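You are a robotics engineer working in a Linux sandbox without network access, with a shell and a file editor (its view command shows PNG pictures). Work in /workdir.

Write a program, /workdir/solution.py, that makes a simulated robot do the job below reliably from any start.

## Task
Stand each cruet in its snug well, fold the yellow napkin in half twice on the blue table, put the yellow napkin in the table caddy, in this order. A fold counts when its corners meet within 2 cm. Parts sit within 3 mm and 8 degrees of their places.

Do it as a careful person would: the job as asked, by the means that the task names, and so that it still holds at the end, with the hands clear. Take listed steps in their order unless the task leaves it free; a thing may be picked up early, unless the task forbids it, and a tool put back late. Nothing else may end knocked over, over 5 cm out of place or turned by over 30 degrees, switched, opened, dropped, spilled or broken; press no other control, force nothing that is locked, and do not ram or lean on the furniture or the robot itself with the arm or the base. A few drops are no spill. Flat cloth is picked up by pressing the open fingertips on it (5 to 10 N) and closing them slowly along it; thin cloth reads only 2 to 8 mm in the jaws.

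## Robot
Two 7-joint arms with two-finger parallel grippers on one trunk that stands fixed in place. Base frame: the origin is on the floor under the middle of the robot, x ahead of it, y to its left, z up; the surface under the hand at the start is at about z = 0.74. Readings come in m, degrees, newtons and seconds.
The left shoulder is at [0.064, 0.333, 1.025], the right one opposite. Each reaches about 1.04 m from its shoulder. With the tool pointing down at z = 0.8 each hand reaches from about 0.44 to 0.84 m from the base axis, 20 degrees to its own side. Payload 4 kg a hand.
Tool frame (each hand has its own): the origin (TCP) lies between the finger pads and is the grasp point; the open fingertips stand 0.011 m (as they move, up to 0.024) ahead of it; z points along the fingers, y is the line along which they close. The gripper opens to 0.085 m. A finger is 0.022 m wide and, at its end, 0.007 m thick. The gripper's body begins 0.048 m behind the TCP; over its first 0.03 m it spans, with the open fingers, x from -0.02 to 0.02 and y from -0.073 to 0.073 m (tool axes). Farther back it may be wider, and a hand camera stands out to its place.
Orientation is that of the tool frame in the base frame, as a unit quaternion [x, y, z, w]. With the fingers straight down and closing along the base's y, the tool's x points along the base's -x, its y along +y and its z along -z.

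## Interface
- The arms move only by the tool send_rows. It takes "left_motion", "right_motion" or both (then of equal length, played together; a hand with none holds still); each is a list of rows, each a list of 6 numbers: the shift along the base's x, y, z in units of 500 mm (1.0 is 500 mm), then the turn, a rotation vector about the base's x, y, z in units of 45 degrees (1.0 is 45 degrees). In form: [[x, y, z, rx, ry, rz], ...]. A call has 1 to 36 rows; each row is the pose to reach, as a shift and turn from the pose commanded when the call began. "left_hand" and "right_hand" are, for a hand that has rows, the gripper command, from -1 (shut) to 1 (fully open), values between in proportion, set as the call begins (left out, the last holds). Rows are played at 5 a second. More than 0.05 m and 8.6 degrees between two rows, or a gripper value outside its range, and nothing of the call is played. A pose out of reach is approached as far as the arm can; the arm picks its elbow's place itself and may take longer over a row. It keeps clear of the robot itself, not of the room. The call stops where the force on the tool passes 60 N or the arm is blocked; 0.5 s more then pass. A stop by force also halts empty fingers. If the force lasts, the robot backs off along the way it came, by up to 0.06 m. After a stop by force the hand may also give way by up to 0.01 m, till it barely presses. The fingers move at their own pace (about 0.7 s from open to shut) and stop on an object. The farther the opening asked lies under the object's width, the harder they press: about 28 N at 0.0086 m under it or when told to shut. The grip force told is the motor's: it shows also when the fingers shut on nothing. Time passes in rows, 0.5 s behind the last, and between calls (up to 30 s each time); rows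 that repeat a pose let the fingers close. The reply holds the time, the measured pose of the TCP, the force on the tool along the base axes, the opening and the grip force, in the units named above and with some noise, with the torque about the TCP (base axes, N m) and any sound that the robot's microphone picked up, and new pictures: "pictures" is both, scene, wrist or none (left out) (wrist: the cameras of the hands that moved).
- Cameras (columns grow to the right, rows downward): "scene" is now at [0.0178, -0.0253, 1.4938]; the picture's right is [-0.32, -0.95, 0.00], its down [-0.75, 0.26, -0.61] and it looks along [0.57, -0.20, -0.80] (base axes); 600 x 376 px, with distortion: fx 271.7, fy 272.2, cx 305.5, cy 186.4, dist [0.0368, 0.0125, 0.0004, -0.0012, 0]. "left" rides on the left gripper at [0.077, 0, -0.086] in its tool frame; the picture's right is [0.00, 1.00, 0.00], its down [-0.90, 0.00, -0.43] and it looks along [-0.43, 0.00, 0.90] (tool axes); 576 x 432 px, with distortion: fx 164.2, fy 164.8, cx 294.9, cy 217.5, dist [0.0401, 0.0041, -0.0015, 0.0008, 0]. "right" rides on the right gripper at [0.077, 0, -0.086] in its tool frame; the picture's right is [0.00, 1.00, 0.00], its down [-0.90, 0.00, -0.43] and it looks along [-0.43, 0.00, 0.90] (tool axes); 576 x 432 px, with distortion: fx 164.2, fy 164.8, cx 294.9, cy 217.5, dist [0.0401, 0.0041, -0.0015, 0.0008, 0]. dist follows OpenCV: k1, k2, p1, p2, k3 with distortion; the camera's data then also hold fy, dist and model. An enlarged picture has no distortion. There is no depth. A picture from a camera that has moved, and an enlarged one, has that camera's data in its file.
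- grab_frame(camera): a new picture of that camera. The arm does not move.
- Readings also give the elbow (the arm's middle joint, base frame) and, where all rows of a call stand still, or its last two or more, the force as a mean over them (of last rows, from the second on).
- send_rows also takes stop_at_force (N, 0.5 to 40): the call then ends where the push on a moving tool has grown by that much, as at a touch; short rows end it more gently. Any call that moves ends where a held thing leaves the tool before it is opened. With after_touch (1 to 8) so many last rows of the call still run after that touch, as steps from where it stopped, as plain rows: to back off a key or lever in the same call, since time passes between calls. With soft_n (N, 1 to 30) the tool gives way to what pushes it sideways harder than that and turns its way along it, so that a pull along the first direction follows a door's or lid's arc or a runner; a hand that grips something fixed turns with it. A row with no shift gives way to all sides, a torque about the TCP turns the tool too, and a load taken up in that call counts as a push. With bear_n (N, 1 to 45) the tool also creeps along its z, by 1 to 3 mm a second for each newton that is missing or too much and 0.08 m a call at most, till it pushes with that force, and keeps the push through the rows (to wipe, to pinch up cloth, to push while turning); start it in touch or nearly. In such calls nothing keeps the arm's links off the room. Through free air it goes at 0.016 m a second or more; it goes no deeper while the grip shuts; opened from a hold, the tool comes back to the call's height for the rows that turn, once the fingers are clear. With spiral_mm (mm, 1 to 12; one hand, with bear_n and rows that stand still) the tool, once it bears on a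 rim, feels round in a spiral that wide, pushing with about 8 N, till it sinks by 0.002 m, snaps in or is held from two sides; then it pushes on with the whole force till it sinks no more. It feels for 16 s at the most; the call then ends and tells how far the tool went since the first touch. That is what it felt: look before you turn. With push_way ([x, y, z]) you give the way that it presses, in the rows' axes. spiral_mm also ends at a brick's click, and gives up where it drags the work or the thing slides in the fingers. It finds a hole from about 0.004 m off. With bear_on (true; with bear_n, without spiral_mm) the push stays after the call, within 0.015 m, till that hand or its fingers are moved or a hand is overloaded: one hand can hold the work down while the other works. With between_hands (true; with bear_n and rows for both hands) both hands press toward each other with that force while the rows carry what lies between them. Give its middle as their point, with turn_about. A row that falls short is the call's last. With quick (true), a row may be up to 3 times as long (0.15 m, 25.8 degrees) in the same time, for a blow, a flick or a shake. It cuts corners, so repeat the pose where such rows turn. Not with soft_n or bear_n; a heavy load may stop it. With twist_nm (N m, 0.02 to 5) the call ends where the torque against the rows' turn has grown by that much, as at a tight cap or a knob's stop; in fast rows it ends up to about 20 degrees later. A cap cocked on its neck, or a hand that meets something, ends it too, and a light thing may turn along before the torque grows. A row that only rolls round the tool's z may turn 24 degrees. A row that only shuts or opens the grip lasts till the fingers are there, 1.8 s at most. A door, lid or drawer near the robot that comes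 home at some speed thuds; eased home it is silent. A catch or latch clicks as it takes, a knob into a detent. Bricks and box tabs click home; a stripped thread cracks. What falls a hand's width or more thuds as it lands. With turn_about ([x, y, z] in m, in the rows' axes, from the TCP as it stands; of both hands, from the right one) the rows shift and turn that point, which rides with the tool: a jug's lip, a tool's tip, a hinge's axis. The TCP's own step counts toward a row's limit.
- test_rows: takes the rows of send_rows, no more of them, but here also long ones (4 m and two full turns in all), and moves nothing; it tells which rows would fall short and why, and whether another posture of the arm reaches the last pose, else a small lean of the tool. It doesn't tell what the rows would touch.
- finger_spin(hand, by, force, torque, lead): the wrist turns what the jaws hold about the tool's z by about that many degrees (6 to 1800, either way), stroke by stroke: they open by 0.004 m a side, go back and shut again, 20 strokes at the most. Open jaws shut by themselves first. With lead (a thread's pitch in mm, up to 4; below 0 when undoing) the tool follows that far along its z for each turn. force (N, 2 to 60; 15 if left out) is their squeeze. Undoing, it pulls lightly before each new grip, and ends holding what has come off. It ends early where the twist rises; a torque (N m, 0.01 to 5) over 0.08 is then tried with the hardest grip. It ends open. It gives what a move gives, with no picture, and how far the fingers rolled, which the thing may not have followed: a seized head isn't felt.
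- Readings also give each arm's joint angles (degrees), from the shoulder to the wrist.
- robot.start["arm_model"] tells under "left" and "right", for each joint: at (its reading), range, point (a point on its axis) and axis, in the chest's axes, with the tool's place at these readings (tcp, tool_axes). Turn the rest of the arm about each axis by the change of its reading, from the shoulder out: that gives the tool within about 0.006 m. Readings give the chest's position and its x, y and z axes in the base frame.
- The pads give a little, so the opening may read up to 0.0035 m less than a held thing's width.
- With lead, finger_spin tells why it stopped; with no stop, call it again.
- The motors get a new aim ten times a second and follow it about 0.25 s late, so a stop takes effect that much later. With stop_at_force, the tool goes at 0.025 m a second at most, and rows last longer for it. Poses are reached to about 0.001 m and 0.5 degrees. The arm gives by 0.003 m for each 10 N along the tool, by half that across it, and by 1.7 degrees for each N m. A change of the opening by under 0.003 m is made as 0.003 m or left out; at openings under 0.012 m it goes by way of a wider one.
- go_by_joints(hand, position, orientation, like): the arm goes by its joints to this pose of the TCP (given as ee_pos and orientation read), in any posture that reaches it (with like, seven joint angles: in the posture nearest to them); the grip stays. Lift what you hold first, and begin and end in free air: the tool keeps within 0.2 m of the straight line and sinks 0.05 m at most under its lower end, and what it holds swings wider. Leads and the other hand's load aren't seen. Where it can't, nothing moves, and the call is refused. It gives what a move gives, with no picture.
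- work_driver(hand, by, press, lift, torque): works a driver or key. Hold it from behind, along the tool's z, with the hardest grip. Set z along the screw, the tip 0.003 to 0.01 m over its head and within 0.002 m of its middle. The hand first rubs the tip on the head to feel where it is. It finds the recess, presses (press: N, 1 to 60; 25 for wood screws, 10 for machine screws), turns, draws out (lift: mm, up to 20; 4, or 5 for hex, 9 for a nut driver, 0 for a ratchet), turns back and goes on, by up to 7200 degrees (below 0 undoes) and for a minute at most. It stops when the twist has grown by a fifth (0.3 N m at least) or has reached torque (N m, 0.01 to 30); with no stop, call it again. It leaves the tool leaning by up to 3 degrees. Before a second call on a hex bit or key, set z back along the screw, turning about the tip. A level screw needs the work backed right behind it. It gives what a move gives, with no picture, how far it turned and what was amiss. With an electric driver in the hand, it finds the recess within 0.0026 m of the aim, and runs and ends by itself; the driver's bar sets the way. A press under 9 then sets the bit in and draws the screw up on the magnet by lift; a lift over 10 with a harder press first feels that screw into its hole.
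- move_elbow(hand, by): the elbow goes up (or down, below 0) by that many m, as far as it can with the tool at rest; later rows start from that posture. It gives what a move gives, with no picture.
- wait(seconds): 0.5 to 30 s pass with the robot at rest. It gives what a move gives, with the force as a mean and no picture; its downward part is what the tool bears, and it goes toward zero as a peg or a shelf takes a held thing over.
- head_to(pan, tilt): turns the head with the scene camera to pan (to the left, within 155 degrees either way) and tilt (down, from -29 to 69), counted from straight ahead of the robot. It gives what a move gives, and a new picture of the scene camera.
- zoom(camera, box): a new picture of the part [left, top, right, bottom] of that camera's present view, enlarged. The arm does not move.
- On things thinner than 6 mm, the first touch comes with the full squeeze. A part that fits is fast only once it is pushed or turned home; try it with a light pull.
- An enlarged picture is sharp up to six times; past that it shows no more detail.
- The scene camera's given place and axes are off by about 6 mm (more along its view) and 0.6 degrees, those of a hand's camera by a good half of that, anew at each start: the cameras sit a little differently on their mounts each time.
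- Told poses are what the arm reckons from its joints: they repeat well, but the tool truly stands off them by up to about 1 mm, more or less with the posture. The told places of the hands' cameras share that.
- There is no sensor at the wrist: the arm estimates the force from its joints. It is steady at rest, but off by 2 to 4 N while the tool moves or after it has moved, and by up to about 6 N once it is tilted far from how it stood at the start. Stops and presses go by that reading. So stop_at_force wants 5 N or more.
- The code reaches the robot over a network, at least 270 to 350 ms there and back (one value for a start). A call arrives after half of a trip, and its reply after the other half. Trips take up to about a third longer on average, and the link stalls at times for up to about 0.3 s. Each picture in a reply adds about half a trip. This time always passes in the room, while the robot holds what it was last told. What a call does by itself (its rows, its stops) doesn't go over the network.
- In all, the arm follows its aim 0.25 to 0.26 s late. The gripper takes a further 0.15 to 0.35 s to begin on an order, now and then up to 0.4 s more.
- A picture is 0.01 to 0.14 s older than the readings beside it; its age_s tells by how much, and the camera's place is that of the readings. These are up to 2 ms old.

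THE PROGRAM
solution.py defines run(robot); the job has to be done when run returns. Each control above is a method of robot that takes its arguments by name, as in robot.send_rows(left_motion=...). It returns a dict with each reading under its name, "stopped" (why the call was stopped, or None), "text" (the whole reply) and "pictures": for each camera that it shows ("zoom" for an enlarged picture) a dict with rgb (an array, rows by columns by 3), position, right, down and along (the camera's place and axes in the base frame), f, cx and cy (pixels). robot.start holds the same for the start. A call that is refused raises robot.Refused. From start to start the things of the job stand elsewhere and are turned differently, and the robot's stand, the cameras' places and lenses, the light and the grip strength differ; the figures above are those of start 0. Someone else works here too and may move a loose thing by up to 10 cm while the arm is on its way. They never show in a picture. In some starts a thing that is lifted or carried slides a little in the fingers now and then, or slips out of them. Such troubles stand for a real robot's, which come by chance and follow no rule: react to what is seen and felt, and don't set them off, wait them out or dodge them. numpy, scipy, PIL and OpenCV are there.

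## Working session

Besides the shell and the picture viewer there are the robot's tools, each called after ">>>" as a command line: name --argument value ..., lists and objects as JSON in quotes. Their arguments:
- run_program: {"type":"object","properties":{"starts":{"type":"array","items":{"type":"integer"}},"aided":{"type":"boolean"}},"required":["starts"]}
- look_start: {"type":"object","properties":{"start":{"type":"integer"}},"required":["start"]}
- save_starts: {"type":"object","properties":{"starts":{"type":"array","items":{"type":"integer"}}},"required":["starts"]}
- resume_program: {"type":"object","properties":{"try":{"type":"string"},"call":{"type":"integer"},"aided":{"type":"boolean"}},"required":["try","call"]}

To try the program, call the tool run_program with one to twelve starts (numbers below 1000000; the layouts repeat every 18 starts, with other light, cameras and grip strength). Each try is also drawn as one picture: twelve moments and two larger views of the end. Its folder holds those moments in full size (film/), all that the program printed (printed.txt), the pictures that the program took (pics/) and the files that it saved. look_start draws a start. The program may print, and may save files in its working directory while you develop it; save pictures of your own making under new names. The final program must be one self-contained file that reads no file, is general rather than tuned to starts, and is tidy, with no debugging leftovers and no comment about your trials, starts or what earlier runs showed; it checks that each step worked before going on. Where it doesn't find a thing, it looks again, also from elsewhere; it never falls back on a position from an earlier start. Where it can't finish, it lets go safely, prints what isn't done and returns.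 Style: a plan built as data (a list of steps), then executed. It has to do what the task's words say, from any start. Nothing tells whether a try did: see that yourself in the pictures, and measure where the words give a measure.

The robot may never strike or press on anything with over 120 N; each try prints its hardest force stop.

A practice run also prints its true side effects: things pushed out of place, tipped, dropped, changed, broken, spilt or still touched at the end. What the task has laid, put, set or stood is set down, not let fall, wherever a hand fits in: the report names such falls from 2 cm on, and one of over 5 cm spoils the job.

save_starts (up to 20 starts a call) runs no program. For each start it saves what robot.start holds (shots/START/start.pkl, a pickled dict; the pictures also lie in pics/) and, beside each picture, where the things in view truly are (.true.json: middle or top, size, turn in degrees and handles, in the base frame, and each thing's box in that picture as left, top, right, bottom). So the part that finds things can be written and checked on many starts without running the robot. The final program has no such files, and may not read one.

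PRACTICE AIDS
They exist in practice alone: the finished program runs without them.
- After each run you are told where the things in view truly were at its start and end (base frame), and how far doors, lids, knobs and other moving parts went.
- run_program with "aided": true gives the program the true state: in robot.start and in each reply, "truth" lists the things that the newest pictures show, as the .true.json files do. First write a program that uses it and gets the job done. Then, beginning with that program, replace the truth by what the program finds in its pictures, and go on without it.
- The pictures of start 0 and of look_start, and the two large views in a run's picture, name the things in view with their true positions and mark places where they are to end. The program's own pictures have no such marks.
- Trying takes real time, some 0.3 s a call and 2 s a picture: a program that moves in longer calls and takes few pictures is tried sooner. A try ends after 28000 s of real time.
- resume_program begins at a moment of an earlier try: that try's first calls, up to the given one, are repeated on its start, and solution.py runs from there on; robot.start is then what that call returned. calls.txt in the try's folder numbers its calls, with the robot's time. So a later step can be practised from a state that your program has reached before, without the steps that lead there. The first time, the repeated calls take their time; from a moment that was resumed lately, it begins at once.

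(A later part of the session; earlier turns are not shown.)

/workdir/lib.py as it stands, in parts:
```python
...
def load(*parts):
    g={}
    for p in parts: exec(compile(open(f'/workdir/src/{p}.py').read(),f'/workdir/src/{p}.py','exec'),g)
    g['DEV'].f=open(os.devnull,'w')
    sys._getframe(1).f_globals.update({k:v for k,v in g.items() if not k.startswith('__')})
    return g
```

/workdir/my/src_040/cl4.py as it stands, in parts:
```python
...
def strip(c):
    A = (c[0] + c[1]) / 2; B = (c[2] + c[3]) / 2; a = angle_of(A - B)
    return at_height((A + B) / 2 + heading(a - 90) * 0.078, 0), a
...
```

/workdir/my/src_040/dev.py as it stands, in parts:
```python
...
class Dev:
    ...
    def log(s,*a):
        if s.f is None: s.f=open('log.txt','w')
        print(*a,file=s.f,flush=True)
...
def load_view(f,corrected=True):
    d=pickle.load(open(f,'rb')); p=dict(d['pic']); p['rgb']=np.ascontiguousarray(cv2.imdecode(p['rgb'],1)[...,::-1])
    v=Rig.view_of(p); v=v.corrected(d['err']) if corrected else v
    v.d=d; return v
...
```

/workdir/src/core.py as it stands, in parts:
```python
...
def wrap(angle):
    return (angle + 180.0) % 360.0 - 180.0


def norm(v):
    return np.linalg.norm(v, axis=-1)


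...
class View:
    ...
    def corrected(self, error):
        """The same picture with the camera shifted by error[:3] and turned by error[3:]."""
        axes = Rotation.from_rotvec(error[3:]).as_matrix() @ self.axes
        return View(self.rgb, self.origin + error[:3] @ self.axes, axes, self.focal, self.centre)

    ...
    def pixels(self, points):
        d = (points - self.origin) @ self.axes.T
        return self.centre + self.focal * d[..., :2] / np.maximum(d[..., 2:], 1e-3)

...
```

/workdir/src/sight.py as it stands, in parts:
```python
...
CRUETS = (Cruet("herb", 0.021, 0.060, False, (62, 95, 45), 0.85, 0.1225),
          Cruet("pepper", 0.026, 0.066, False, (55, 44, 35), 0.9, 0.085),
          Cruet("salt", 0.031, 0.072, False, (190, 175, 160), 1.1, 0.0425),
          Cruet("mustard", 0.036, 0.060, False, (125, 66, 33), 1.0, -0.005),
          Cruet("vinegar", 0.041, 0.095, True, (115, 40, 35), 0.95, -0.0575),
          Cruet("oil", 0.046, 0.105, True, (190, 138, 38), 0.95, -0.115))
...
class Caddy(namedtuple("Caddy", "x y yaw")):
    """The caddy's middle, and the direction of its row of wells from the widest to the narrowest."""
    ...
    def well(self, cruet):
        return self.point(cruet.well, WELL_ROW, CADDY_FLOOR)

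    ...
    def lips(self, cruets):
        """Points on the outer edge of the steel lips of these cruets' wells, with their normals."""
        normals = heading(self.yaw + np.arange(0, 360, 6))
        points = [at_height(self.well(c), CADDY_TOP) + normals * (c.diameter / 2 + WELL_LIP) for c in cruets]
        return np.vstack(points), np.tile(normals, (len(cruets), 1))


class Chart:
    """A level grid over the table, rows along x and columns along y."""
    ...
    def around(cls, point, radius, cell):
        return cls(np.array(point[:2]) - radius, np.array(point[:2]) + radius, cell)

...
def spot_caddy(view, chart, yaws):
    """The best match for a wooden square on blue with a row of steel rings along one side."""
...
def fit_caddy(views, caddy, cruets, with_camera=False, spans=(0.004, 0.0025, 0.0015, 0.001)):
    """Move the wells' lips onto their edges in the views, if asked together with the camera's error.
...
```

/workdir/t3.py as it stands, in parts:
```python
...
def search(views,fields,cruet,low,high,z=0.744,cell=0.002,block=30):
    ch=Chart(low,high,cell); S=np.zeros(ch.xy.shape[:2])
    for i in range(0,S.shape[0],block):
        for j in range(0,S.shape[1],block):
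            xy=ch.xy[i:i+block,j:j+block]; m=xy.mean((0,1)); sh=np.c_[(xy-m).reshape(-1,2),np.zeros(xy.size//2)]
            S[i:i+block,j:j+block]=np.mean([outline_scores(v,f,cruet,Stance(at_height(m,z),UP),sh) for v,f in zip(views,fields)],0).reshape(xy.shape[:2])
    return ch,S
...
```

```bash
cd /workdir && sed -n 90,400p src/core.py
```

```text
# ---------------------------------------------------------------- pictures

class View:
    """An enlarged, distortion-free picture with its pinhole camera."""

    def __init__(self, rgb, origin, axes, focal, centre):
        self.rgb, self.origin, self.axes, self.focal, self.centre = rgb, origin, axes, focal, centre

    def corrected(self, error):
        """The same picture with the camera shifted by error[:3] and turned by error[3:]."""
        axes = Rotation.from_rotvec(error[3:]).as_matrix() @ self.axes
        return View(self.rgb, self.origin + error[:3] @ self.axes, axes, self.focal, self.centre)

    def within(self, pose):
        """The same picture with its camera given in the frame of a pose."""
        back = pose[1].inv()
        return View(self.rgb, back.apply(self.origin - pose[0]), back.apply(self.axes), self.focal, self.centre)

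    def coarse(self, point, cell):
        """The picture shrunk until a pixel is at least `cell` wide at the distance of `point`."""
        scale = min(1.0, norm(point - self.origin) / self.focal / cell)
        rgb = cv2.resize(self.rgb, None, fx=scale, fy=scale, interpolation=cv2.INTER_AREA)
        return View(rgb, self.origin, self.axes, self.focal * scale, (self.centre + 0.5) * scale - 0.5)

    def pixels(self, points):
        d = (points - self.origin) @ self.axes.T
        return self.centre + self.focal * d[..., :2] / np.maximum(d[..., 2:], 1e-3)

    def inside(self, pixels, margin=2):
        size = np.array(self.rgb.shape[1::-1])
        return np.all((pixels >= margin) & (pixels < size - margin), -1)


def sample(image, pixels):
    """Values of an image at a two-dimensional array of pixel places."""
    return cv2.remap(image, pixels.astype(np.float32), None, cv2.INTER_LINEAR, borderMode=cv2.BORDER_REPLICATE)


# ---------------------------------------------------------------- the robot

class Arm:
    """Kinematics of one arm, from the robot's own model of it."""

    def __init__(self, start, hand):
        model, chest = start["arm_model"][hand], np.array(start["chest position"])
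        self.side = 1 if hand == "left" else -1
        self.home = np.radians(model["at"])
        self.limits = np.array(model["range"])
        self.points = np.array(model["point"]) + chest
        self.axes = unit(np.array(model["axis"]))
        self.tcp = np.array(model["tcp"]) + chest
        self.frame = Rotation.from_matrix(np.array(model["tool_axes"]).T).as_matrix()
        self.shoulder = self.points[1]

    def bearing(self, point):
        return angle_of(point - self.shoulder)

    def stretch(self, pose):
        """Distance of the wrist from the shoulder at this pose."""
        return norm(pose[0] - pose[1].apply(UP * WRIST_TO_TCP) - self.shoulder)

    def forward(self, joints):
        turn, shift, points, axes = np.eye(3), np.zeros(3), [], []
        for point, axis, change in zip(self.points, self.axes, joints - self.home):
            points.append(turn @ point + shift)
            axes.append(turn @ axis)
            step = cv2.Rodrigues(axes[-1] * change)[0]
            turn, shift = step @ turn, step @ (shift - points[-1]) + points[-1]
        return turn @ self.tcp + shift, turn @ self.frame, np.array(points), np.array(axes)

    def swivel(self, points):
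        """How far the elbow leans outward from straight above the shoulder-wrist line."""
        line = unit(points[5] - points[1])
        aside = unit(np.cross(UP, line))
        elbow = points[3] - points[1]
        return self.side * np.arctan2(elbow @ aside, elbow @ np.cross(line, aside))

    def solve(self, pose, swivel=20.0):
        """Joint angles for a pose with the elbow up, or None if there are none within the limits."""
        goal, frame, lean = pose[0], pose[1].as_matrix(), np.radians(swivel)
        toward = np.radians(self.bearing(goal - frame[:, 2] * WRIST_TO_TCP))
        joints = np.array([-self.side * toward - lean, 0.8, -lean, 1.3, lean, 0.9, 0.0])
        _, now, _, axes = self.forward(joints)
        d = now.T @ frame
        joints[6] = np.arctan2(d[1, 0] - d[0, 1], d[0, 0] + d[1, 1]) * np.sign(axes[6] @ now[:, 2])
        for _ in range(30):
            tcp, now, points, axes = self.forward(joints)
            turn = cv2.Rodrigues(frame @ now.T)[0].ravel()
            miss = np.r_[goal - tcp, 0.3 * turn, 0.1 * (lean - self.swivel(points))]
            if np.abs(miss).max() < 5e-4:
                angles = wrap(np.degrees(joints))
                free = (angles > self.limits[:, 0] + 4) & (angles < self.limits[:, 1] - 4)
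                return angles if free.all() else None
            slopes = np.vstack([np.cross(axes, tcp - points).T, 0.3 * axes.T, np.zeros(7)])
            for i in range(4):
                moved = points.copy()
                moved[i + 1:] += 1e-4 * np.cross(axes[i], points[i + 1:] - points[i])
                slopes[6, i] = 1e3 * (self.swivel(moved) - self.swivel(points))
            step = np.linalg.solve(slopes.T @ slopes + 1e-5 * np.eye(7), slopes.T @ miss)
            joints = joints + step * min(1.0, 0.4 / np.abs(step).max())
        return None


class Rig:
    """The robot with its latest readings: moves in base coordinates, and calibrated views."""

    def __init__(self, robot):
        self.robot, self.state = robot, robot.start
        self.arms = {hand: Arm(robot.start, hand) for hand in HANDS}
        self.lenses = {name: self.view_of(picture) for name, picture in robot.start["pictures"].items()}
        self.start_poses = {hand: self.pose(hand) for hand in HANDS}
        self.camera_errors = {name: np.zeros(6) for name in self.lenses}

    @staticmethod
    def view_of(picture):
        axes = np.array([picture["right"], picture["down"], picture["along"]], float)
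        return View(picture["rgb"], np.array(picture["position"], float), axes, picture["f"],
                    np.array([picture["cx"], picture["cy"]]))

    def call(self, name, **arguments):
        reply = getattr(self.robot, name)(**arguments)
        if "left_ee_pos" in reply:
            self.state = reply
        DEV.called(self, name, arguments, reply)  #dbg
        return reply

    def pose(self, hand):
        return np.array(self.state[hand + "_ee_pos"]), Rotation.from_quat(self.state[hand + "_orientation"])

    def gap(self, hand):
        return self.state[hand + "_finger_gap"]

    def follow(self, paths, step=0.04, grip=None, hold=1, **options):
        """Lead the hands together through their poses; returns why the robot stopped, if it did."""
        rows = {hand: [self.pose(hand)] for hand in paths}
        for goals in zip(*paths.values()):
            legs = [(rows[hand][-1], p - rows[hand][-1][0], (r * rows[hand][-1][1].inv()).as_rotvec())
                    for hand, (p, r) in zip(paths, goals)]
            count = int(max(max(norm(shift) / step, np.degrees(norm(turn)) / 7) for _, shift, turn in legs)) + 1
            for hand, ((p, r), shift, turn) in zip(paths, legs):
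                rows[hand] += [(p + shift * k / count, Rotation.from_rotvec(turn * k / count) * r)
                               for k in range(1, count + 1)]
        rows = {hand: poses[1:] + poses[-1:] * hold for hand, poses in rows.items()}
        for first in range(0, len(next(iter(rows.values()))), 36):
            if first and not all(self.arrived(hand, poses[first - 1], 0.01) for hand, poses in rows.items()):
                return "a hand fell short"
            arguments = dict(options)
            for hand, poses in rows.items():
                p0, r0 = self.pose(hand)
                arguments[hand + "_motion"] = [
                    np.r_[(p - p0) / 0.5, (r * r0.inv()).as_rotvec(degrees=True) / 45].tolist()
                    for p, r in poses[first:first + 36]]
                if grip is not None:
                    arguments[hand + "_hand"] = float(np.clip(2 * grip / FULL_GAP - 1, -1, 1))
            stopped = self.call("send_rows", **arguments)["stopped"]
            if stopped:
                return stopped
        return None

    def move(self, hand, *poses, **options):
        return self.follow({hand: poses}, **options)

    def shift(self, hand, by, **options):
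        p, r = self.pose(hand)
        return self.move(hand, (p + by, r), **options)

    def grip(self, hand, gap):
        return self.shift(hand, np.zeros(3), grip=gap, hold=0)

    def arrived(self, hand, pose, within=0.005):
        p, r = self.pose(hand)
        return norm(p - pose[0]) < within and np.degrees((r * pose[1].inv()).magnitude()) < 4

    def by_joints(self, hand, pose):
        """Go by the joints into a posture with the elbow up; tells whether the robot took one."""
        for swivel in (20, 0, 40, -20):
            joints = self.arms[hand].solve(pose, swivel)
            if joints is None:
                continue
            try:
                self.call("go_by_joints", hand=hand, position=pose[0].tolist(),
                          orientation=pose[1].as_quat().tolist(), like=joints.tolist())
                return True
            except self.robot.Refused:
                DEV.log("R refused swing", swivel, str(sys.exc_info()[1])[:200])  #dbg
                continue
        return False

    def swing(self, hand, pose):
        """Rise into free air, go by the joints to above the pose, if need be in two legs, and come down."""
        if self.pose(hand)[0][2] < FREE_Z - 0.02:
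            self.move(hand, raised(self.pose(hand), FREE_Z), hold=0)
        above = raised(pose, FREE_Z)
        if not self.by_joints(hand, above) and self.arms[hand].solve(above) is not None:
            self.by_joints(hand, (at_height((self.pose(hand)[0] + above[0]) / 2, 1.02), tool(yaw_of(above[1]), 25)))
            self.by_joints(hand, above)
        if not self.arrived(hand, pose):
            self.move(hand, above, pose)
        return self.arrived(hand, pose, 0.02)

    def turn_head(self, point):
        sight = point - self.lenses["scene"].origin
        tilt = float(np.degrees(np.arctan2(-sight[2], norm(sight[:2]))))
        reply = self.call("head_to", pan=angle_of(sight), tilt=min(tilt, 68.0))
        self.lenses["scene"] = self.view_of(reply["pictures"]["scene"])

    def camera(self, name):
        """The whole view of a camera from where it is now, without a picture."""
        lens = self.lenses[name]
        if name not in HANDS:
            return lens
        (p0, r0), (p, r) = self.start_poses[name], self.pose(name)
        turn = r * r0.inv()
        return View(lens.rgb, p + turn.apply(lens.origin - p0), turn.apply(lens.axes), lens.focal, lens.centre)

    def look(self, name, point, radius):
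        """An enlarged picture of what lies within `radius` of a point."""
        whole = self.camera(name)
        size = np.array(whole.rgb.shape[1::-1])
        corners = whole.pixels(point + radius * np.vstack([heading(np.arange(0, 360, 45)), UP * 0.5]))
        low, high = corners.min(0), corners.max(0)
        half = size / 2 * np.clip(((high - low) / size).max(), 1 / 6, 1)
        middle = np.clip((low + high) / 2, half, size - half)
        box = np.r_[middle - half, middle + half].round().astype(int).tolist()
        picture = self.call("zoom", camera=name, box=box)["pictures"]["zoom"]
        return self.view_of(picture).corrected(self.camera_errors[name])
```

```bash
cd /workdir && for d in runs/038_*; do echo $d $(grep -h "calibr" $d/log.txt | sed 's/.*) \[/[/' | cut -c1-80 | head -1); grep -h "^track" $d/log.txt | awk '{gsub(/[\[\]]/," "); printf "%s:%.1f/%.2f ", substr($2,1,1),$5,$6}'; echo; grep -h LOWERED $d/log.txt | awk '{printf "%s ", $3}'; echo; done | head -60
```

```text
runs/038_start378 [ -1.0552 -0.0543 -1.3682 2.4332 0.1788 -14.0472] 0.9388888888888889
F:0.0/1.00 F:-0.8/0.95 F:0.6/1.00 F:0.1/1.00 F:1.5/1.00 F:0.1/1.00 F:-4.0/1.00 
-0.0007 -0.0005 0.004 -0.0002 0.0034 0.0013 
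runs/038_start380 [ 0.0305 -0.3871 -3.6583 3.994 -1.8441 -4.1147] 0.9444444444444444
F:0.1/1.00 F:4.3/1.00 F:-8.3/0.92 F:-1.4/0.98 F:0.1/0.18 T:-0.4/1.00 F:1.4/0.15 T:9.8/0.98 
0.0193 0.0001 0.0177 0.016 0.0179 -0.0006 
runs/038_start382 [-2.3212 1.0406 0.0458 -1.2466 3.1034 -8.7154] 0.9166666666666666


runs/038_start383 [ 1.1639 -1.1159 -2.6772 6.2528 8.5775 -10.4011] 0.95
F:-0.3/1.00 F:0.4/1.00 F:6.1/0.93 F:-0.0/0.30 T:0.4/1.00 F:-0.4/0.22 T:-0.4/1.00 F:-1.6/0.42 T:-0.8/1.00 F:-10.2/1.00 
-0.0001 0.0001 0.0177 -0.0004 -0.0009 0.0181 
runs/038_start384 [-0.6666 -1.5942 -4.1432 -1.4545 0.9491 5.9455] 0.9666666666666667
F:-0.7/1.00 F:0.3/0.95 F:0.2/0.90 F:0.6/0.90 F:-0.3/1.00 
0.0003 0.0004 0.0008 0.0002 0.0156 
runs/038_start386 [ 1.1601 3.0645 0.1668 -6.1836 4.4303 -4.1298] 0.9444444444444444
F:-0.4/1.00 F:-2.3/1.00 F:7.0/0.83 F:-4.9/1.00 F:0.3/0.15 T:0.3/0.65 F:-2.8/1.00 
0.0002 0.0002 0.002 0.0158 0.0075 -0.0002 
runs/038_start387 [ 0.0405 -2.914 8.2101 -0.9682 11.3033 5.7324] 0.8555555555555555
F:1.0/1.00 F:-0.7/0.20 T:-1.9/1.00 F:1.3/1.00 F:-0.6/0.90 F:-1.4/0.35 T:0.9/1.00 F:-0.6/0.92 
0.0169 0.0045 0.0012 0.0164 0.0016 0.0025 
runs/038_start388 [ 3.1173 24.3913 -6.079 -39.4106 1.3913 7.4542] 0.533724340175953


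runs/038_start389 [ 0.9181 0.3444 -2.4789 0.0769 0.1612 -2.6374] 0.9888888888888889
F:-4.2/1.00 F:7.9/1.00 F:0.1/1.00 F:0.5/1.00 F:0.8/0.12 T:-9.8/1.00 F:1.7/0.90 F:5.5/1.00 F:0.6/1.00 
0.0003 0.0171 0.0179 0.0004 -0.0004 -0.0 
runs/038_start390 [ 1.8171 0.062 2.1819 1.7945 3.0815 -7.0023] 0.9388888888888889


runs/038_start392 [ 1.7348 1.2828 5.1084 -8.2274 5.6876 -5.6889] 0.9166666666666666
F:-0.4/1.00 F:-2.2/1.00 F:4.8/1.00 F:-3.8/0.80 F:-1.3/1.00 F:0.2/1.00 
0.0001 0.0023 0.0149 0.0021 -0.0002 -0.0003 
runs/038_start395 [-3.1235 1.0255 6.3501 -0.701 -6.23 -3.9668] 0.9162011173184358
F:-1.0/1.00 F:-0.5/1.00 F:-4.1/1.00 F:-0.2/0.98 F:-0.1/0.30 T:-0.1/0.97 F:0.4/0.45 T:10.6/0.98 F:-8.7/1.00 
0.0001 0.0181 0.0186 0.0181 0.019 0.0172 
```

```bash
cd /workdir && cat lib.py | head -40; cat t_wel.py | head -50; grep -n "caddy" src/cloth.py src/seen.py | head -40; ls runs/042_start414/*.pkl | xargs -n1 basename | tr '\n' ' '
```

```text
import sys,glob,os
def load(*parts):
    g={}
    for p in parts: exec(compile(open(f'/workdir/src/{p}.py').read(),f'/workdir/src/{p}.py','exec'),g)
    g['DEV'].f=open(os.devnull,'w')
    sys._getframe(1).f_globals.update({k:v for k,v in g.items() if not k.startswith('__')})
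    return g
from lib import *
import time
g=load('core','dev','sight','seen','cruets')
seen=set(); part=int(sys.argv[1]); k=0
for d in sorted(glob.glob('runs/*'))[::-1]:
    n=d.split('start')[1]; fs=sorted(glob.glob(f'{d}/v*_wells.pkl'))[:4]
    if n in seen or len(fs)<4 or not glob.glob(f'{d}/v*room.pkl'): continue
    seen.add(n); k+=1
    if k%2!=part: continue
    views=[load_view(f,False) for f in fs]
    tr=[[t for t in v.d['truth'] if t['name']=='table caddy'] for v in views]
    tr=[Caddy(*t[0]['centre'][:2],t[0]['yaw']) if t else None for t in tr]
    hv=load_view(sorted(glob.glob(f'{d}/v*table.pkl'))[1]); T=tr[-1] or tr[0]
    head,hs=spot_caddy(hv,Chart.around(T,0.35,0.003),np.round(T.yaw/3)*3+np.arange(-6,7,3))
    out=[];t0=time.time();fits=[]
    for v in views:
        c,s=spot_caddy(v,Chart.around(head,0.2,0.002),head.yaw+np.arange(-6,7,1.5))
        fits.append(fit_caddy(views,c,CRUETS,True,(0.006,0.005,0.005,0.003,0.002,0.001)))
    cad,err,share=max(fits,key=lambda f:f[2])
    print(d[5:],[round(f[2],2) for f in fits],'fit',round(1000*norm(cad.point(0,WELL_ROW,0)-T.point(0,WELL_ROW,0)),1),round(share,2),(err*1000).round().astype(int),flush=True)
src/cloth.py:407:# ---------------------------------------------------------------- putting the napkin in the caddy
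src/cloth.py:410:    """The place of the middle of the caddy's open compartment."""
src/cloth.py:411:    return job.edge.place(job.caddy.point(0, BAY_ACROSS, 0))
src/cloth.py:414:def update_caddy(job, view, partial=False):
src/cloth.py:415:    """Find the caddy in a hand camera's picture; returns how far it has moved, as far as that view can tell."""
src/cloth.py:416:    caddy, score = spot_caddy(view, Chart.around(job.caddy, 0.32, 0.002), job.caddy.yaw + np.arange(-21, 22, 1.5))
src/cloth.py:417:    DEV.log("R caddy", np.array(caddy) - job.caddy, round(score, 2))  #dbg
src/cloth.py:418:    moved = norm(np.array(caddy[:2]) - job.caddy[:2])
src/cloth.py:420:        raise Failure("the caddy is not in sight")
src/cloth.py:423:    job.caddy = caddy
src/cloth.py:428:    """The stages that lay the napkin in the caddy: squarely in its middle, as far as reach and cruets allow."""
src/cloth.py:430:    yaw, aside = job.caddy.yaw - job.edge.yaw, SIDE / 4 + CORNER_GRASP.hands["left"][0]
src/cloth.py:447:    raise Failure("the hand has no free way into the caddy")
src/cloth.py:450:def put_in_caddy(job):
src/cloth.py:451:    """Take the napkin where its four corners meet, so that they stay together, and trail it into the caddy."""
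src/cloth.py:452:    find_caddy(job)
src/cloth.py:462:        if update_caddy(job, job.rig.look("left", at_height(job.caddy, CADDY_TOP), 0.3)) > 0.03:
src/cloth.py:466:        if update_caddy(job, job.rig.look("left", at_height(job.caddy, CADDY_TOP), 0.3), partial=True) < 0.012:
src/cloth.py:471:    raise Failure("the caddy does not stay in its place")
src/cloth.py:474:def check_caddy(job):
src/cloth.py:475:    """See that the napkin lies within the caddy's open compartment, and slide it in if it rests on the rim."""
src/cloth.py:477:        DEV.tag = "incaddy"  #dbg
src/cloth.py:479:        update_caddy(job, view)
src/cloth.py:481:        axes = toward(job.caddy.yaw - job.edge.yaw + np.array([0, 90]))
src/cloth.py:490:    raise Failure("the napkin does not lie within the caddy")
v004_room.pkl v006_table.pkl v007_table.pkl v010_wells.pkl v013_wells.pkl v016_wells.pkl v020_wells.pkl v023_table.pkl v025_survey.pkl v027_survey.pkl v029_survey.pkl v032_herb_hover.pkl v034_herb_near.pkl v036_herb_open.pkl v038_herb_held.pkl v040_herb_well.pkl v042_herb_slide.pkl v047_herb_stood.pkl v051_pepper_hover.pkl v053_pepper_near.pkl v055_pepper_open.pkl v057_pepper_held.pkl v059_pepper_well.pkl v061_pepper_slide.pkl v066_pepper_stood.pkl v070_salt_hover.pkl v072_salt_near.pkl v074_salt_open.pkl v076_salt_held.pkl v078_salt_well.pkl v080_salt_slide.pkl v085_salt_stood.pkl v089_mustard_hover.pkl v091_mustard_near.pkl v093_mustard_open.pkl v095_mustard_held.pkl v097_mustard_well.pkl v099_mustard_slide.pkl v104_mustard_stood.pkl v108_vinegar_hover.pkl v110_vinegar_near.pkl v112_vinegar_open.pkl v114_vinegar_held.pkl v116_vinegar_well.pkl v118_vinegar_slide.pkl v123_vinegar_stood.pkl v127_oil_hover.pkl v129_oil_near.pkl v131_oil_open.pkl v133_oil_held.pkl v135_oil_well.pkl v137_oil_slide.pkl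 v143_oil_stood.pkl 
```

```bash
cd /workdir && cp -r src my/src_041 && cat > t_trk.py <<'E'
from lib import *
import time, types
g=load('core','dev','sight','seen','cruets')
part=int(sys.argv[1]); k=0
byname={c.name:c for c in CRUETS}
def tc(v):
    t=[t for t in v.d['truth'] if t['name']=='table caddy']
    return Caddy(*t[0]['centre'][:2],t[0]['yaw']) if t else None
for d in sorted(glob.glob(sys.argv[2]))[::-1]:
    fs=sorted(glob.glob(f'{d}/v*_wells.pkl'))[:4]; ws=sorted(glob.glob(f'{d}/v*_well.pkl'))
    if len(fs)<4 or len(ws)<5: continue
    k+=1
    if k%2!=part: continue
    views=[load_view(f,False) for f in fs]; T=tc(views[-1]) or tc(views[0])
    fits=[]
    for v in views[:2]:
        c,s=spot_caddy(v,Chart.around(T,0.2,0.002),T.yaw+np.arange(-3,4,1.5))
        fits.append(fit_caddy(views,c,CRUETS,True,(0.006,0.005,0.005,0.003,0.002,0.001)))
    cad,err,share=max(fits,key=lambda f:f[2])
    job=types.SimpleNamespace(caddy=cad); out=[]
    for f in ws:
        v=load_view(f,False).corrected(err); c=byname[f.split('_')[-2]]; T=tc(v)
        ok=g['track_caddy'](job,v,c)
        out.append(f"{c.name[0]}{'' if ok else '!'} {wrap(job.caddy.yaw-T.yaw):.1f}/{1000*norm(job.caddy.well(c)-T.well(c)):.1f}")
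    print(d[5:],round(share,2),(err*1000).round().astype(int),' '.join(out),flush=True)
E
(timeout 550 python t_trk.py 0 'runs/0[34][82]_*' > my/o0.txt 2>&1 & timeout 550 python t_trk.py 1 'runs/0[34][82]_*' > my/o1.txt 2>&1; wait); cat my/o0.txt my/o1.txt | head -40
```

```text
Traceback (most recent call last):
  File "/workdir/t_trk.py", line 22, in <module>
    v=load_view(f,False).corrected(err); c=byname[f.split('_')[-2]]; T=tc(v)
                                                                       ~~^^^
  File "/workdir/t_trk.py", line 7, in tc
    t=[t for t in v.d['truth'] if t['name']=='table caddy']
                  ^^^
AttributeError: 'View' object has no attribute 'd'
Traceback (most recent call last):
  File "/workdir/t_trk.py", line 22, in <module>
    v=load_view(f,False).corrected(err); c=byname[f.split('_')[-2]]; T=tc(v)
                                                                       ~~^^^
  File "/workdir/t_trk.py", line 7, in tc
    t=[t for t in v.d['truth'] if t['name']=='table caddy']
                  ^^^
AttributeError: 'View' object has no attribute 'd'
```

```bash
cd /workdir && sed -i 's/v=load_view(f,False).corrected(err); c=byname\[f.split(._.)\[-2\]\]; T=tc(v)/v=load_view(f,False); T=tc(v) or T; v=v.corrected(err); c=byname[f.split("_")[-2]]/' t_trk.py && (timeout 550 python t_trk.py 0 'runs/0[34][82]_*' > my/o0.txt 2>&1 & timeout 550 python t_trk.py 1 'runs/0[34][82]_*' > my/o1.txt 2>&1; wait); cat my/o0.txt my/o1.txt | head -40; cp my/o0.txt my/p0.txt; cp my/o1.txt my/p1.txt
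sed -i 's/normals = heading(self.yaw + np.arange(0, 360, 6))/normals = heading(np.arange(0, 360, 6))/' src/sight.py; (timeout 250 python t_trk.py 0 'runs/0[34][82]_*' > my/o0.txt 2>&1 & timeout 250 python t_trk.py 1 'runs/0[34][82]_*' > my/o1.txt 2>&1; wait); echo; cat my/o0.txt my/o1.txt | head -40
```

```text
038_start395 0.92 [-3  1  6 -1 -6 -3] h -0.7/3.2 h -1.1/3.4 p -6.0/2.9 s 0.7/3.6 m -6.1/2.9 v 4.5/3.1 o -3.9/3.0
038_start389 0.99 [ 1  0 -2  0  0 -3] h -4.2/1.6 p -4.6/1.4 p 3.0/1.6 p -4.7/1.5 s -4.9/0.6 m -4.2/1.0 v 2.3/0.3 o 3.3/1.3
038_start386 0.94 [ 1  3  0 -6  4 -5] h -0.8/0.8 p -2.5/0.9 s 3.8/0.7 v -1.4/1.1 m -0.6/0.4 o -3.7/0.7
038_start383 0.95 [  1  -1  -3   6   9 -11] h -0.2/3.6 h 0.1/3.6 p -7.0/3.1 s 6.2/2.9 m -6.3/2.1 v 5.1/2.3 o -5.2/2.6
038_start378 0.94 [ -1   0  -1   2   0 -15] h -1.2/0.3 p -1.7/0.9 s -1.1/1.0 s -1.0/0.8 m -3.5/0.7 v -1.0/0.8 o -3.7/0.8
042_start414 0.93 [  2   3  -3 -14  -6  -3] h -2.1/1.5 p 3.1/0.7 s 4.8/0.6 m 12.3/0.3 v 4.3/0.6 o -5.3/0.7
038_start392 0.92 [ 2  1  5 -8  6 -6] h -1.1/0.9 p -3.3/0.6 s 0.7/0.8 m -1.8/1.3 v 2.6/0.7 o -1.5/0.5
038_start387 0.85 [ 0 -3  8 -1 11  6] h 0.6/3.4 p 0.6/3.1 m 1.2/3.6 o 0.7/5.4 s 0.5/4.2 v 0.4/4.6
038_start384 0.97 [-1 -2 -4 -1  1  6] h -1.0/0.3 p -0.9/0.2 s -0.0/0.2 m -0.2/0.3 v -0.4/1.1
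038_start380 0.95 [ 0  0 -4  4 -2 -4] h -0.3/1.9 p -4.7/1.4 s -4.9/1.4 m 1.1/2.1 v 5.0/1.5 o 9.7/2.0

038_start395 0.93 [-3  1  6 -1 -6 -3] h -0.1/3.2 h -0.0/3.4 p -0.1/2.9 s -0.1/3.2 m -0.1/3.0 v -0.1/3.1 o -0.1/3.0
038_start389 0.99 [ 1  0 -2  0  0 -3] h -0.6/1.6 p -0.7/1.4 p -0.7/1.5 p -0.7/1.5 s -0.7/0.6 m -0.7/1.0 v -0.7/0.3 o -0.6/1.2
038_start386 0.93 [ 1  3  0 -6  5 -4] h -0.0/0.8 p -0.0/1.0 s -0.0/0.6 v -0.0/1.0 m -0.5/0.5 o -0.3/0.8
038_start383 0.95 [  1  -1  -3   6   9 -11] h -0.1/3.6 h -0.1/3.6 p -0.1/3.1 s -0.1/2.8 m -0.1/2.2 v -0.0/2.3 o 0.0/2.7
038_start378 0.91 [ -1   0  -1   3   0 -14] h -0.9/0.4 p -1.0/1.0 s -1.0/1.1 s -1.0/0.9 m -1.0/0.8 v -0.9/0.9 o -0.8/0.9
042_start414 0.94 [  2   3  -3 -14  -6  -2] h -0.2/1.5 p -0.3/0.8 s -0.3/0.6 m -0.3/0.3 v -0.3/0.6 o -0.4/0.7
038_start392 0.91 [ 2  1  5 -8  6 -6] h -0.6/0.9 p -0.6/0.6 s -0.3/0.7 m -0.5/1.3 v -0.4/0.7 o -0.4/0.4
038_start387 0.86 [ 0 -3  8 -1 10  7] h 0.3/3.4 p -0.0/3.2 m -0.0/3.6 o -0.1/5.4 s -4.6/4.3 v 0.1/4.7
038_start384 0.97 [-1 -2 -4 -2  1  6] h -0.2/0.2 p -0.2/0.2 s -0.2/0.3 m -0.2/0.3 v -0.3/1.1
038_start380 0.94 [ 0  0 -4  4 -2 -3] h -0.0/1.9 p -0.0/1.5 s -0.0/1.5 m -0.1/1.6 v 0.0/1.5 o -0.2/2.0
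```

```bash
cd /workdir && python - <<'E'
import glob,re
n=0;rows=[]
for f in sorted(glob.glob('runs/0[234]*/log.txt')):
    L=open(f).read().split('\n')
    for i,l in enumerate(L):
        if l.startswith('LOWERED'):
            n+=1; t=float(l.split()[2])
            if t>0.002:
                seat=next((x for x in L[i:i+5] if x.startswith('SEAT')),'')
                went=next((x for x in L[i:i+4] if 'went since' in x),'').split('touch:')[-1]
                m=[float(re.search(r' t ([\d.]+)',x).group(1)) for x in L[i-1:i+2] if ' send_rows t ' in x]
                rows.append((f[5:-8],l.split()[1],t,round(m[-1]-m[0],1) if len(m)>1 else None,went.strip()[:32],seat[5:].split('[')[-1]))
print(n,len(rows),sum(r[2]>0.0155 for r in rows))
for r in rows:
    if r[2]>0.0155 and (r[3] or 0)>6 or abs(float(r[5].strip(']').split()[-1]))>2: print(r)
E
```

```text
231 91 67
('029_start1', 'vinegar', 0.0169, 8.9, '[-0.0053, -0.0041, 0.0004]', '-4.1815 -3.234   0.7472]')
('029_start13', 'oil', 0.0198, 8.3, '[0.0042, 0.0037, -0.0187]', '5.1301 4.2603 0.8751]')
('029_start14', 'mustard', 0.0022, 2.6, '', '1.1462 0.1098 2.1215]')
('029_start14', 'vinegar', 0.0024, 2.6, '', ' 1.148  -1.1916  2.4554]')
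('029_start16', 'mustard', 0.0045, 2.7, '', '1.0626 1.2978 3.4472]')
('029_start2', 'vinegar', 0.0236, 6.2, '[-0.0034, -0.0029, -0.0197]', '-3.3341 -1.3997  4.0949]')
('029_start7', 'herb', 0.0211, 4.1, '[-0.0013, -0.0013, -0.0181]', '-0.0847 -0.7656  4.5528]')
('029_start8', 'salt', 0.0398, 9.7, '[-0.0012, -0.0042, -0.0191]', '-1.6491 -3.5701 20.8071]')
('029_start8', 'mustard', 0.0141, 2.7, '', ' 2.453   0.4068 13.76  ]')
('029_start9', 'mustard', 0.0106, 2.8, '', ' 2.966   0.5804 10.2921]')
('033_start2', 'vinegar', 0.0158, 18.8, '[-0.0071, -0.0037, -0.0002]', '-7.4769 -3.8869 -0.6915]')
('033_start2', 'oil', 0.0185, 12.4, '[0.0071, -0.0081, 0.0005]', ' 7.0998 -7.5658 18.9968]')
('033_start3', 'salt', 0.017, 8.3, '[-0.0037, -0.0043, 0.0002]', '-3.5772 -4.5052  0.8594]')
('033_start5', 'oil', 0.0058, 2.6, '', '0.0851 0.0846 5.6893]')
('034_start4', 'salt', 0.0065, 2.6, '', '1.571  1.0783 5.134 ]')
('034_start4', 'mustard', 0.016, 9.4, '[-0.0011, 0.0025, -0.0056]', '-0.3715  2.0807  1.3645]')
('035_start13', 'oil', 0.0198, 9.9, '[0.0045, 0.0018, -0.0188]', '5.2337 1.1963 1.151 ]')
('035_start16', 'mustard', 0.0068, 2.7, '', '0.3738 1.324  6.2935]')
('035_start219', 'pepper', 0.0166, 11.1, '[-0.0021, -0.005, 0.0003]', '-2.6469 -5.0212  0.5795]')
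('035_start219', 'vinegar', 0.0158, 16.2, '[-0.0079, -0.0079, 0.0]', '-7.8229 -8.2577 -0.6447]')
('035_start219', 'oil', 0.0159, 9.0, '[-0.0015, -0.0024, 0.0001]', '-1.6712 -3.0782 -0.3227]')
('035_start224', 'herb', 0.0161, 18.8, '[-0.0059, 0.0016, 0.0]', '-6.3576  1.77   -0.2314]')
('035_start224', 'salt', 0.0168, 10.6, '[-0.003, -0.0026, 0.0003]', '-3.3825 -2.4138  0.8419]')
('035_start224', 'pepper', 0.017, 9.2, '[-0.002, -0.0027, 0.0002]', '-2.1031 -3.5491  0.3498]')
('035_start224', 'mustard', 0.0052, 2.6, '', '0.4652 0.6469 4.4843]')
('035_start29', 'mustard', 0.0085, 2.7, '', '0.4372 0.1939 8.0887]')
('035_start29', 'vinegar', 0.0186, 18.9, '[-0.0007, -0.0025, -0.0006]', '-0.5485 -2.1263  2.0581]')
('035_start3', 'mustard', 0.017, 8.1, '[-0.0031, -0.0035, 0.0002]', '-3.3213 -3.7657  0.7716]')
('035_start31', 'salt', 0.0172, 9.2, '[-0.0032, -0.0023, 0.0004]', '-3.6657 -2.1618  1.0884]')
('035_start31', 'vinegar', 0.0196, 3.4, '[-0.0007, -0.0006, -0.0165]', '-1.3208 -0.1271  3.1761]')
('035_start31', 'oil', 0.0161, 8.8, '[-0.0045, -0.004, 0.0002]', '-4.5523 -4.139   0.863 ]')
('035_start4', 'mustard', 0.0048, 2.6, '', ' 2.0712 -0.0929  4.4873]')
('035_start4', 'vinegar', 0.0179, 8.5, '[0.0003, 0.0009, -0.0026]', '0.7534 0.4201 0.4419]')
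('035_start7', 'herb', 0.0207, 3.7, '[-0.0004, -0.001, -0.0175]', '-0.5147 -0.7618  4.3817]')
('035_start7', 'salt', 0.0298, 8.3, '[-0.0034, -0.0037, 0.0004]', '-3.4006 -3.7986 13.5414]')
('035_start7', 'mustard', 0.0206, 3.8, '[-0.0004, -0.0012, -0.0174]', '-0.6724 -1.3594  3.1574]')
('035_start7', 'pepper', 0.009, 2.7, '', ' 0.6926 -0.335   8.4906]')
('035_start8', 'salt', 0.0148, 2.7, '', ' 0.5514  0.4399 14.7015]')
('035_start8', 'mustard', 0.008, 2.6, '', '2.5903 1.1651 6.7593]')
('035_start8', 'vinegar', 0.0038, 2.6, '', '1.4921 0.1879 3.4762]')
('038_start378', 'salt', 0.004, 2.6, '', '-0.0188  0.5437  3.8962]')
('038_start378', 'vinegar', 0.0034, 2.6, '', '0.3912 1.3165 3.2806]')
('038_start380', 'mustard', 0.016, 19.1, '[-0.0052, -0.0072, 0.0001]', '-5.336  -8.0042 -0.2008]')
('038_start380', 'vinegar', 0.0179, 18.4, '[-0.0063, 0.0027, -0.0005]', '-6.4334  2.3152  2.06  ]')
('038_start383', 'oil', 0.0181, 8.4, '[0.0014, 0.0038, -0.0172]', '1.9829 4.0234 0.7874]')
('038_start384', 'vinegar', 0.0156, 18.4, '[-0.0066, -0.0013, 0.0001]', '-6.1872 -1.4282 -0.5627]')
('038_start386', 'vinegar', 0.0158, 16.7, '[-0.0069, -0.0072, -0.0003]', '-6.5649 -7.5144 -0.5763]')
('038_start386', 'mustard', 0.0075, 2.7, '', '1.1187 0.0106 5.7131]')
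('038_start387', 'herb', 0.0169, 16.5, '[-0.0059, -0.008, 0.0]', '-4.9685 -8.8694  0.4974]')
('038_start387', 'pepper', 0.0045, 2.7, '', '1.1243 0.3173 4.4054]')
('038_start387', 'oil', 0.0164, 18.5, '[-0.0078, -0.0005, 0.0002]', '-7.2325 -1.2615  0.797 ]')
('038_start389', 'pepper', 0.0171, 17.2, '[-0.0105, -0.0013, 0.0001]', '-10.7441  -1.0999   0.1922]')
('038_start392', 'pepper', 0.0023, 2.6, '', ' 0.5704 -1.1034  2.2424]')
('038_start392', 'mustard', 0.0021, 2.6, '', ' 1.4212 -0.0632  2.1321]')
```

```bash
cd /workdir && cat > t_trk2.py <<'E'
from lib import *
g=load('core','dev','sight','seen','cruets')
d='runs/038_start387'
def tc(v):
    t=[t for t in v.d['truth'] if t['name']=='table caddy']
    return Caddy(*t[0]['centre'][:2],t[0]['yaw']) if t else None
ims=[]
for f in sorted(glob.glob(f'{d}/v*_well.pkl')):
    v=load_view(f); T=tc(v); print(f,T)
    c=fit_caddy([v],T,CRUETS); print('   from truth',np.array(c[0])-T,c[2])
    im=np.ascontiguousarray(v.rgb[...,::-1])
    for p in v.pixels(T.lips(CRUETS)[0]): cv2.circle(im,tuple(p.round().astype(int)),1,(0,255,0),-1)
    ims.append(im)
cv2.imwrite('my/a.png',np.vstack([np.hstack(ims[:3]),np.hstack(ims[3:6])]))
E
python t_trk2.py; grep -E "track|LOWERED|SEAT|R " runs/038_start387/log.txt | head -32 | cut -c1-150
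```

```text
runs/038_start387/v042_herb_well.pkl Caddy(x=0.667, y=0.086, yaw=-92.0)
   from truth [0.0025 0.0017 0.187 ] 0.9223300970873787
runs/038_start387/v062_pepper_well.pkl Caddy(x=0.665, y=0.083, yaw=-93.0)
   from truth [ 0.003   0.0011 -0.0388] 0.9952830188679245
runs/038_start387/v082_mustard_well.pkl Caddy(x=0.665, y=0.083, yaw=-93.0)
   from truth [ 0.0035  0.0007 -0.0866] 0.8561872909698997
runs/038_start387/v172_oil_well.pkl Caddy(x=0.665, y=0.083, yaw=-93.0)
   from truth [ 0.005   0.0008 -0.1528] 0.6944444444444444
runs/038_start387/v192_salt_well.pkl Caddy(x=0.66, y=0.082, yaw=-92.0)
   from truth [ 0.0036  0.0025 -0.0692] 0.5127118644067796
runs/038_start387/v211_vinegar_well.pkl Caddy(x=0.66, y=0.082, yaw=-92.0)
   from truth [ 0.0044  0.0014 -0.0121] 0.5210526315789473
track False [-0.0037 -0.0014  0.975 ] 1.0
R slide herb [2.3 1.2 6.3] 0.9 0.83 0.6 true [-1.5  1.3 -0.4] tilt 0
LOWERED herb 0.0169
SEAT herb [-4.9685 -8.8694  0.4974]
track False [ 0.0001  0.0023 -0.6954] 0.2
track True [-0.0001 -0.0022 -1.8691] 1.0
R slide pepper [ 1.1 -1.1 -3.7] 1.1 0.76 0.76 true [-3.3 -0.1 -4.3] tilt 1
LOWERED pepper 0.0045
SEAT pepper [1.1243 0.3173 4.4054]
track False [ 0.0007 -0.0031  1.274 ] 1.0
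R slide mustard [3.7 3.9 0. ] -4.8 0.96 0.88 true [-2.6  1.2 -1.3] tilt 0
LOWERED mustard 0.0012
SEAT mustard [ 0.2634 -0.7194  1.1629]
R FAIL stand cruet 4 of 6 in its well the oil cruet slipped out of the fingers
R choice oil lying room [99] at [659, -482, 770] yaw 59 tilt -20 lean 0 stands at 72 {'name': 'oil cruet', 'centre': [0.666, -0.469, 0.763], 'size': [
R choice oil held room [12] at [585, 14, 782] yaw 18 tilt 70 lean 0 stands at 70 {'name': 'oil cruet', 'centre': [0.667, -0.47, 0.763], 'size': [0.046
R FAIL stand cruet 4 of 6 in its well the oil cruet slipped out of the fingers
R FAIL stand cruet 4 of 6 in its well the oil cruet slipped out of the fingers
track False [ 0.0031  0.0013 -0.5872] 0.9
R slide oil [-0.   0.1  0.1] 0.2 0.95 0.96 true [-4.8  1.8 -0.8] tilt 0
LOWERED oil 0.0164
SEAT oil [-7.2325 -1.2615  0.797 ]
track False [-0.0036  0.0045 -1.4023] 0.35
track True [-0.0086  0.0008  0.8947] 1.0
R slide salt [-0.5  0.2  0.2] -0.5 0.96 0.98 true [-3.4 -1.9 -2. ] tilt 0
LOWERED salt 0.0016
SEAT salt [ 1.1872 -0.3867  1.6365]
track False [ 0.0013  0.0002 -0.5993] 0.9166666666666666
R slide vinegar [ 1.4 -0.5  1. ] 0.2 1.0 0.9 true [-3.7 -0.4 -0.6] tilt 0
LOWERED vinegar 0.0025
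SEAT vinegar [0.666  0.8305 1.117 ]
R lane Edge(x=np.float64(0.4396049428086623), y=np.float64(0.0), yaw=np.float64(0.39031215907252803)) -0.5197482566484113 -0.06874825664841089 -0.2737
```

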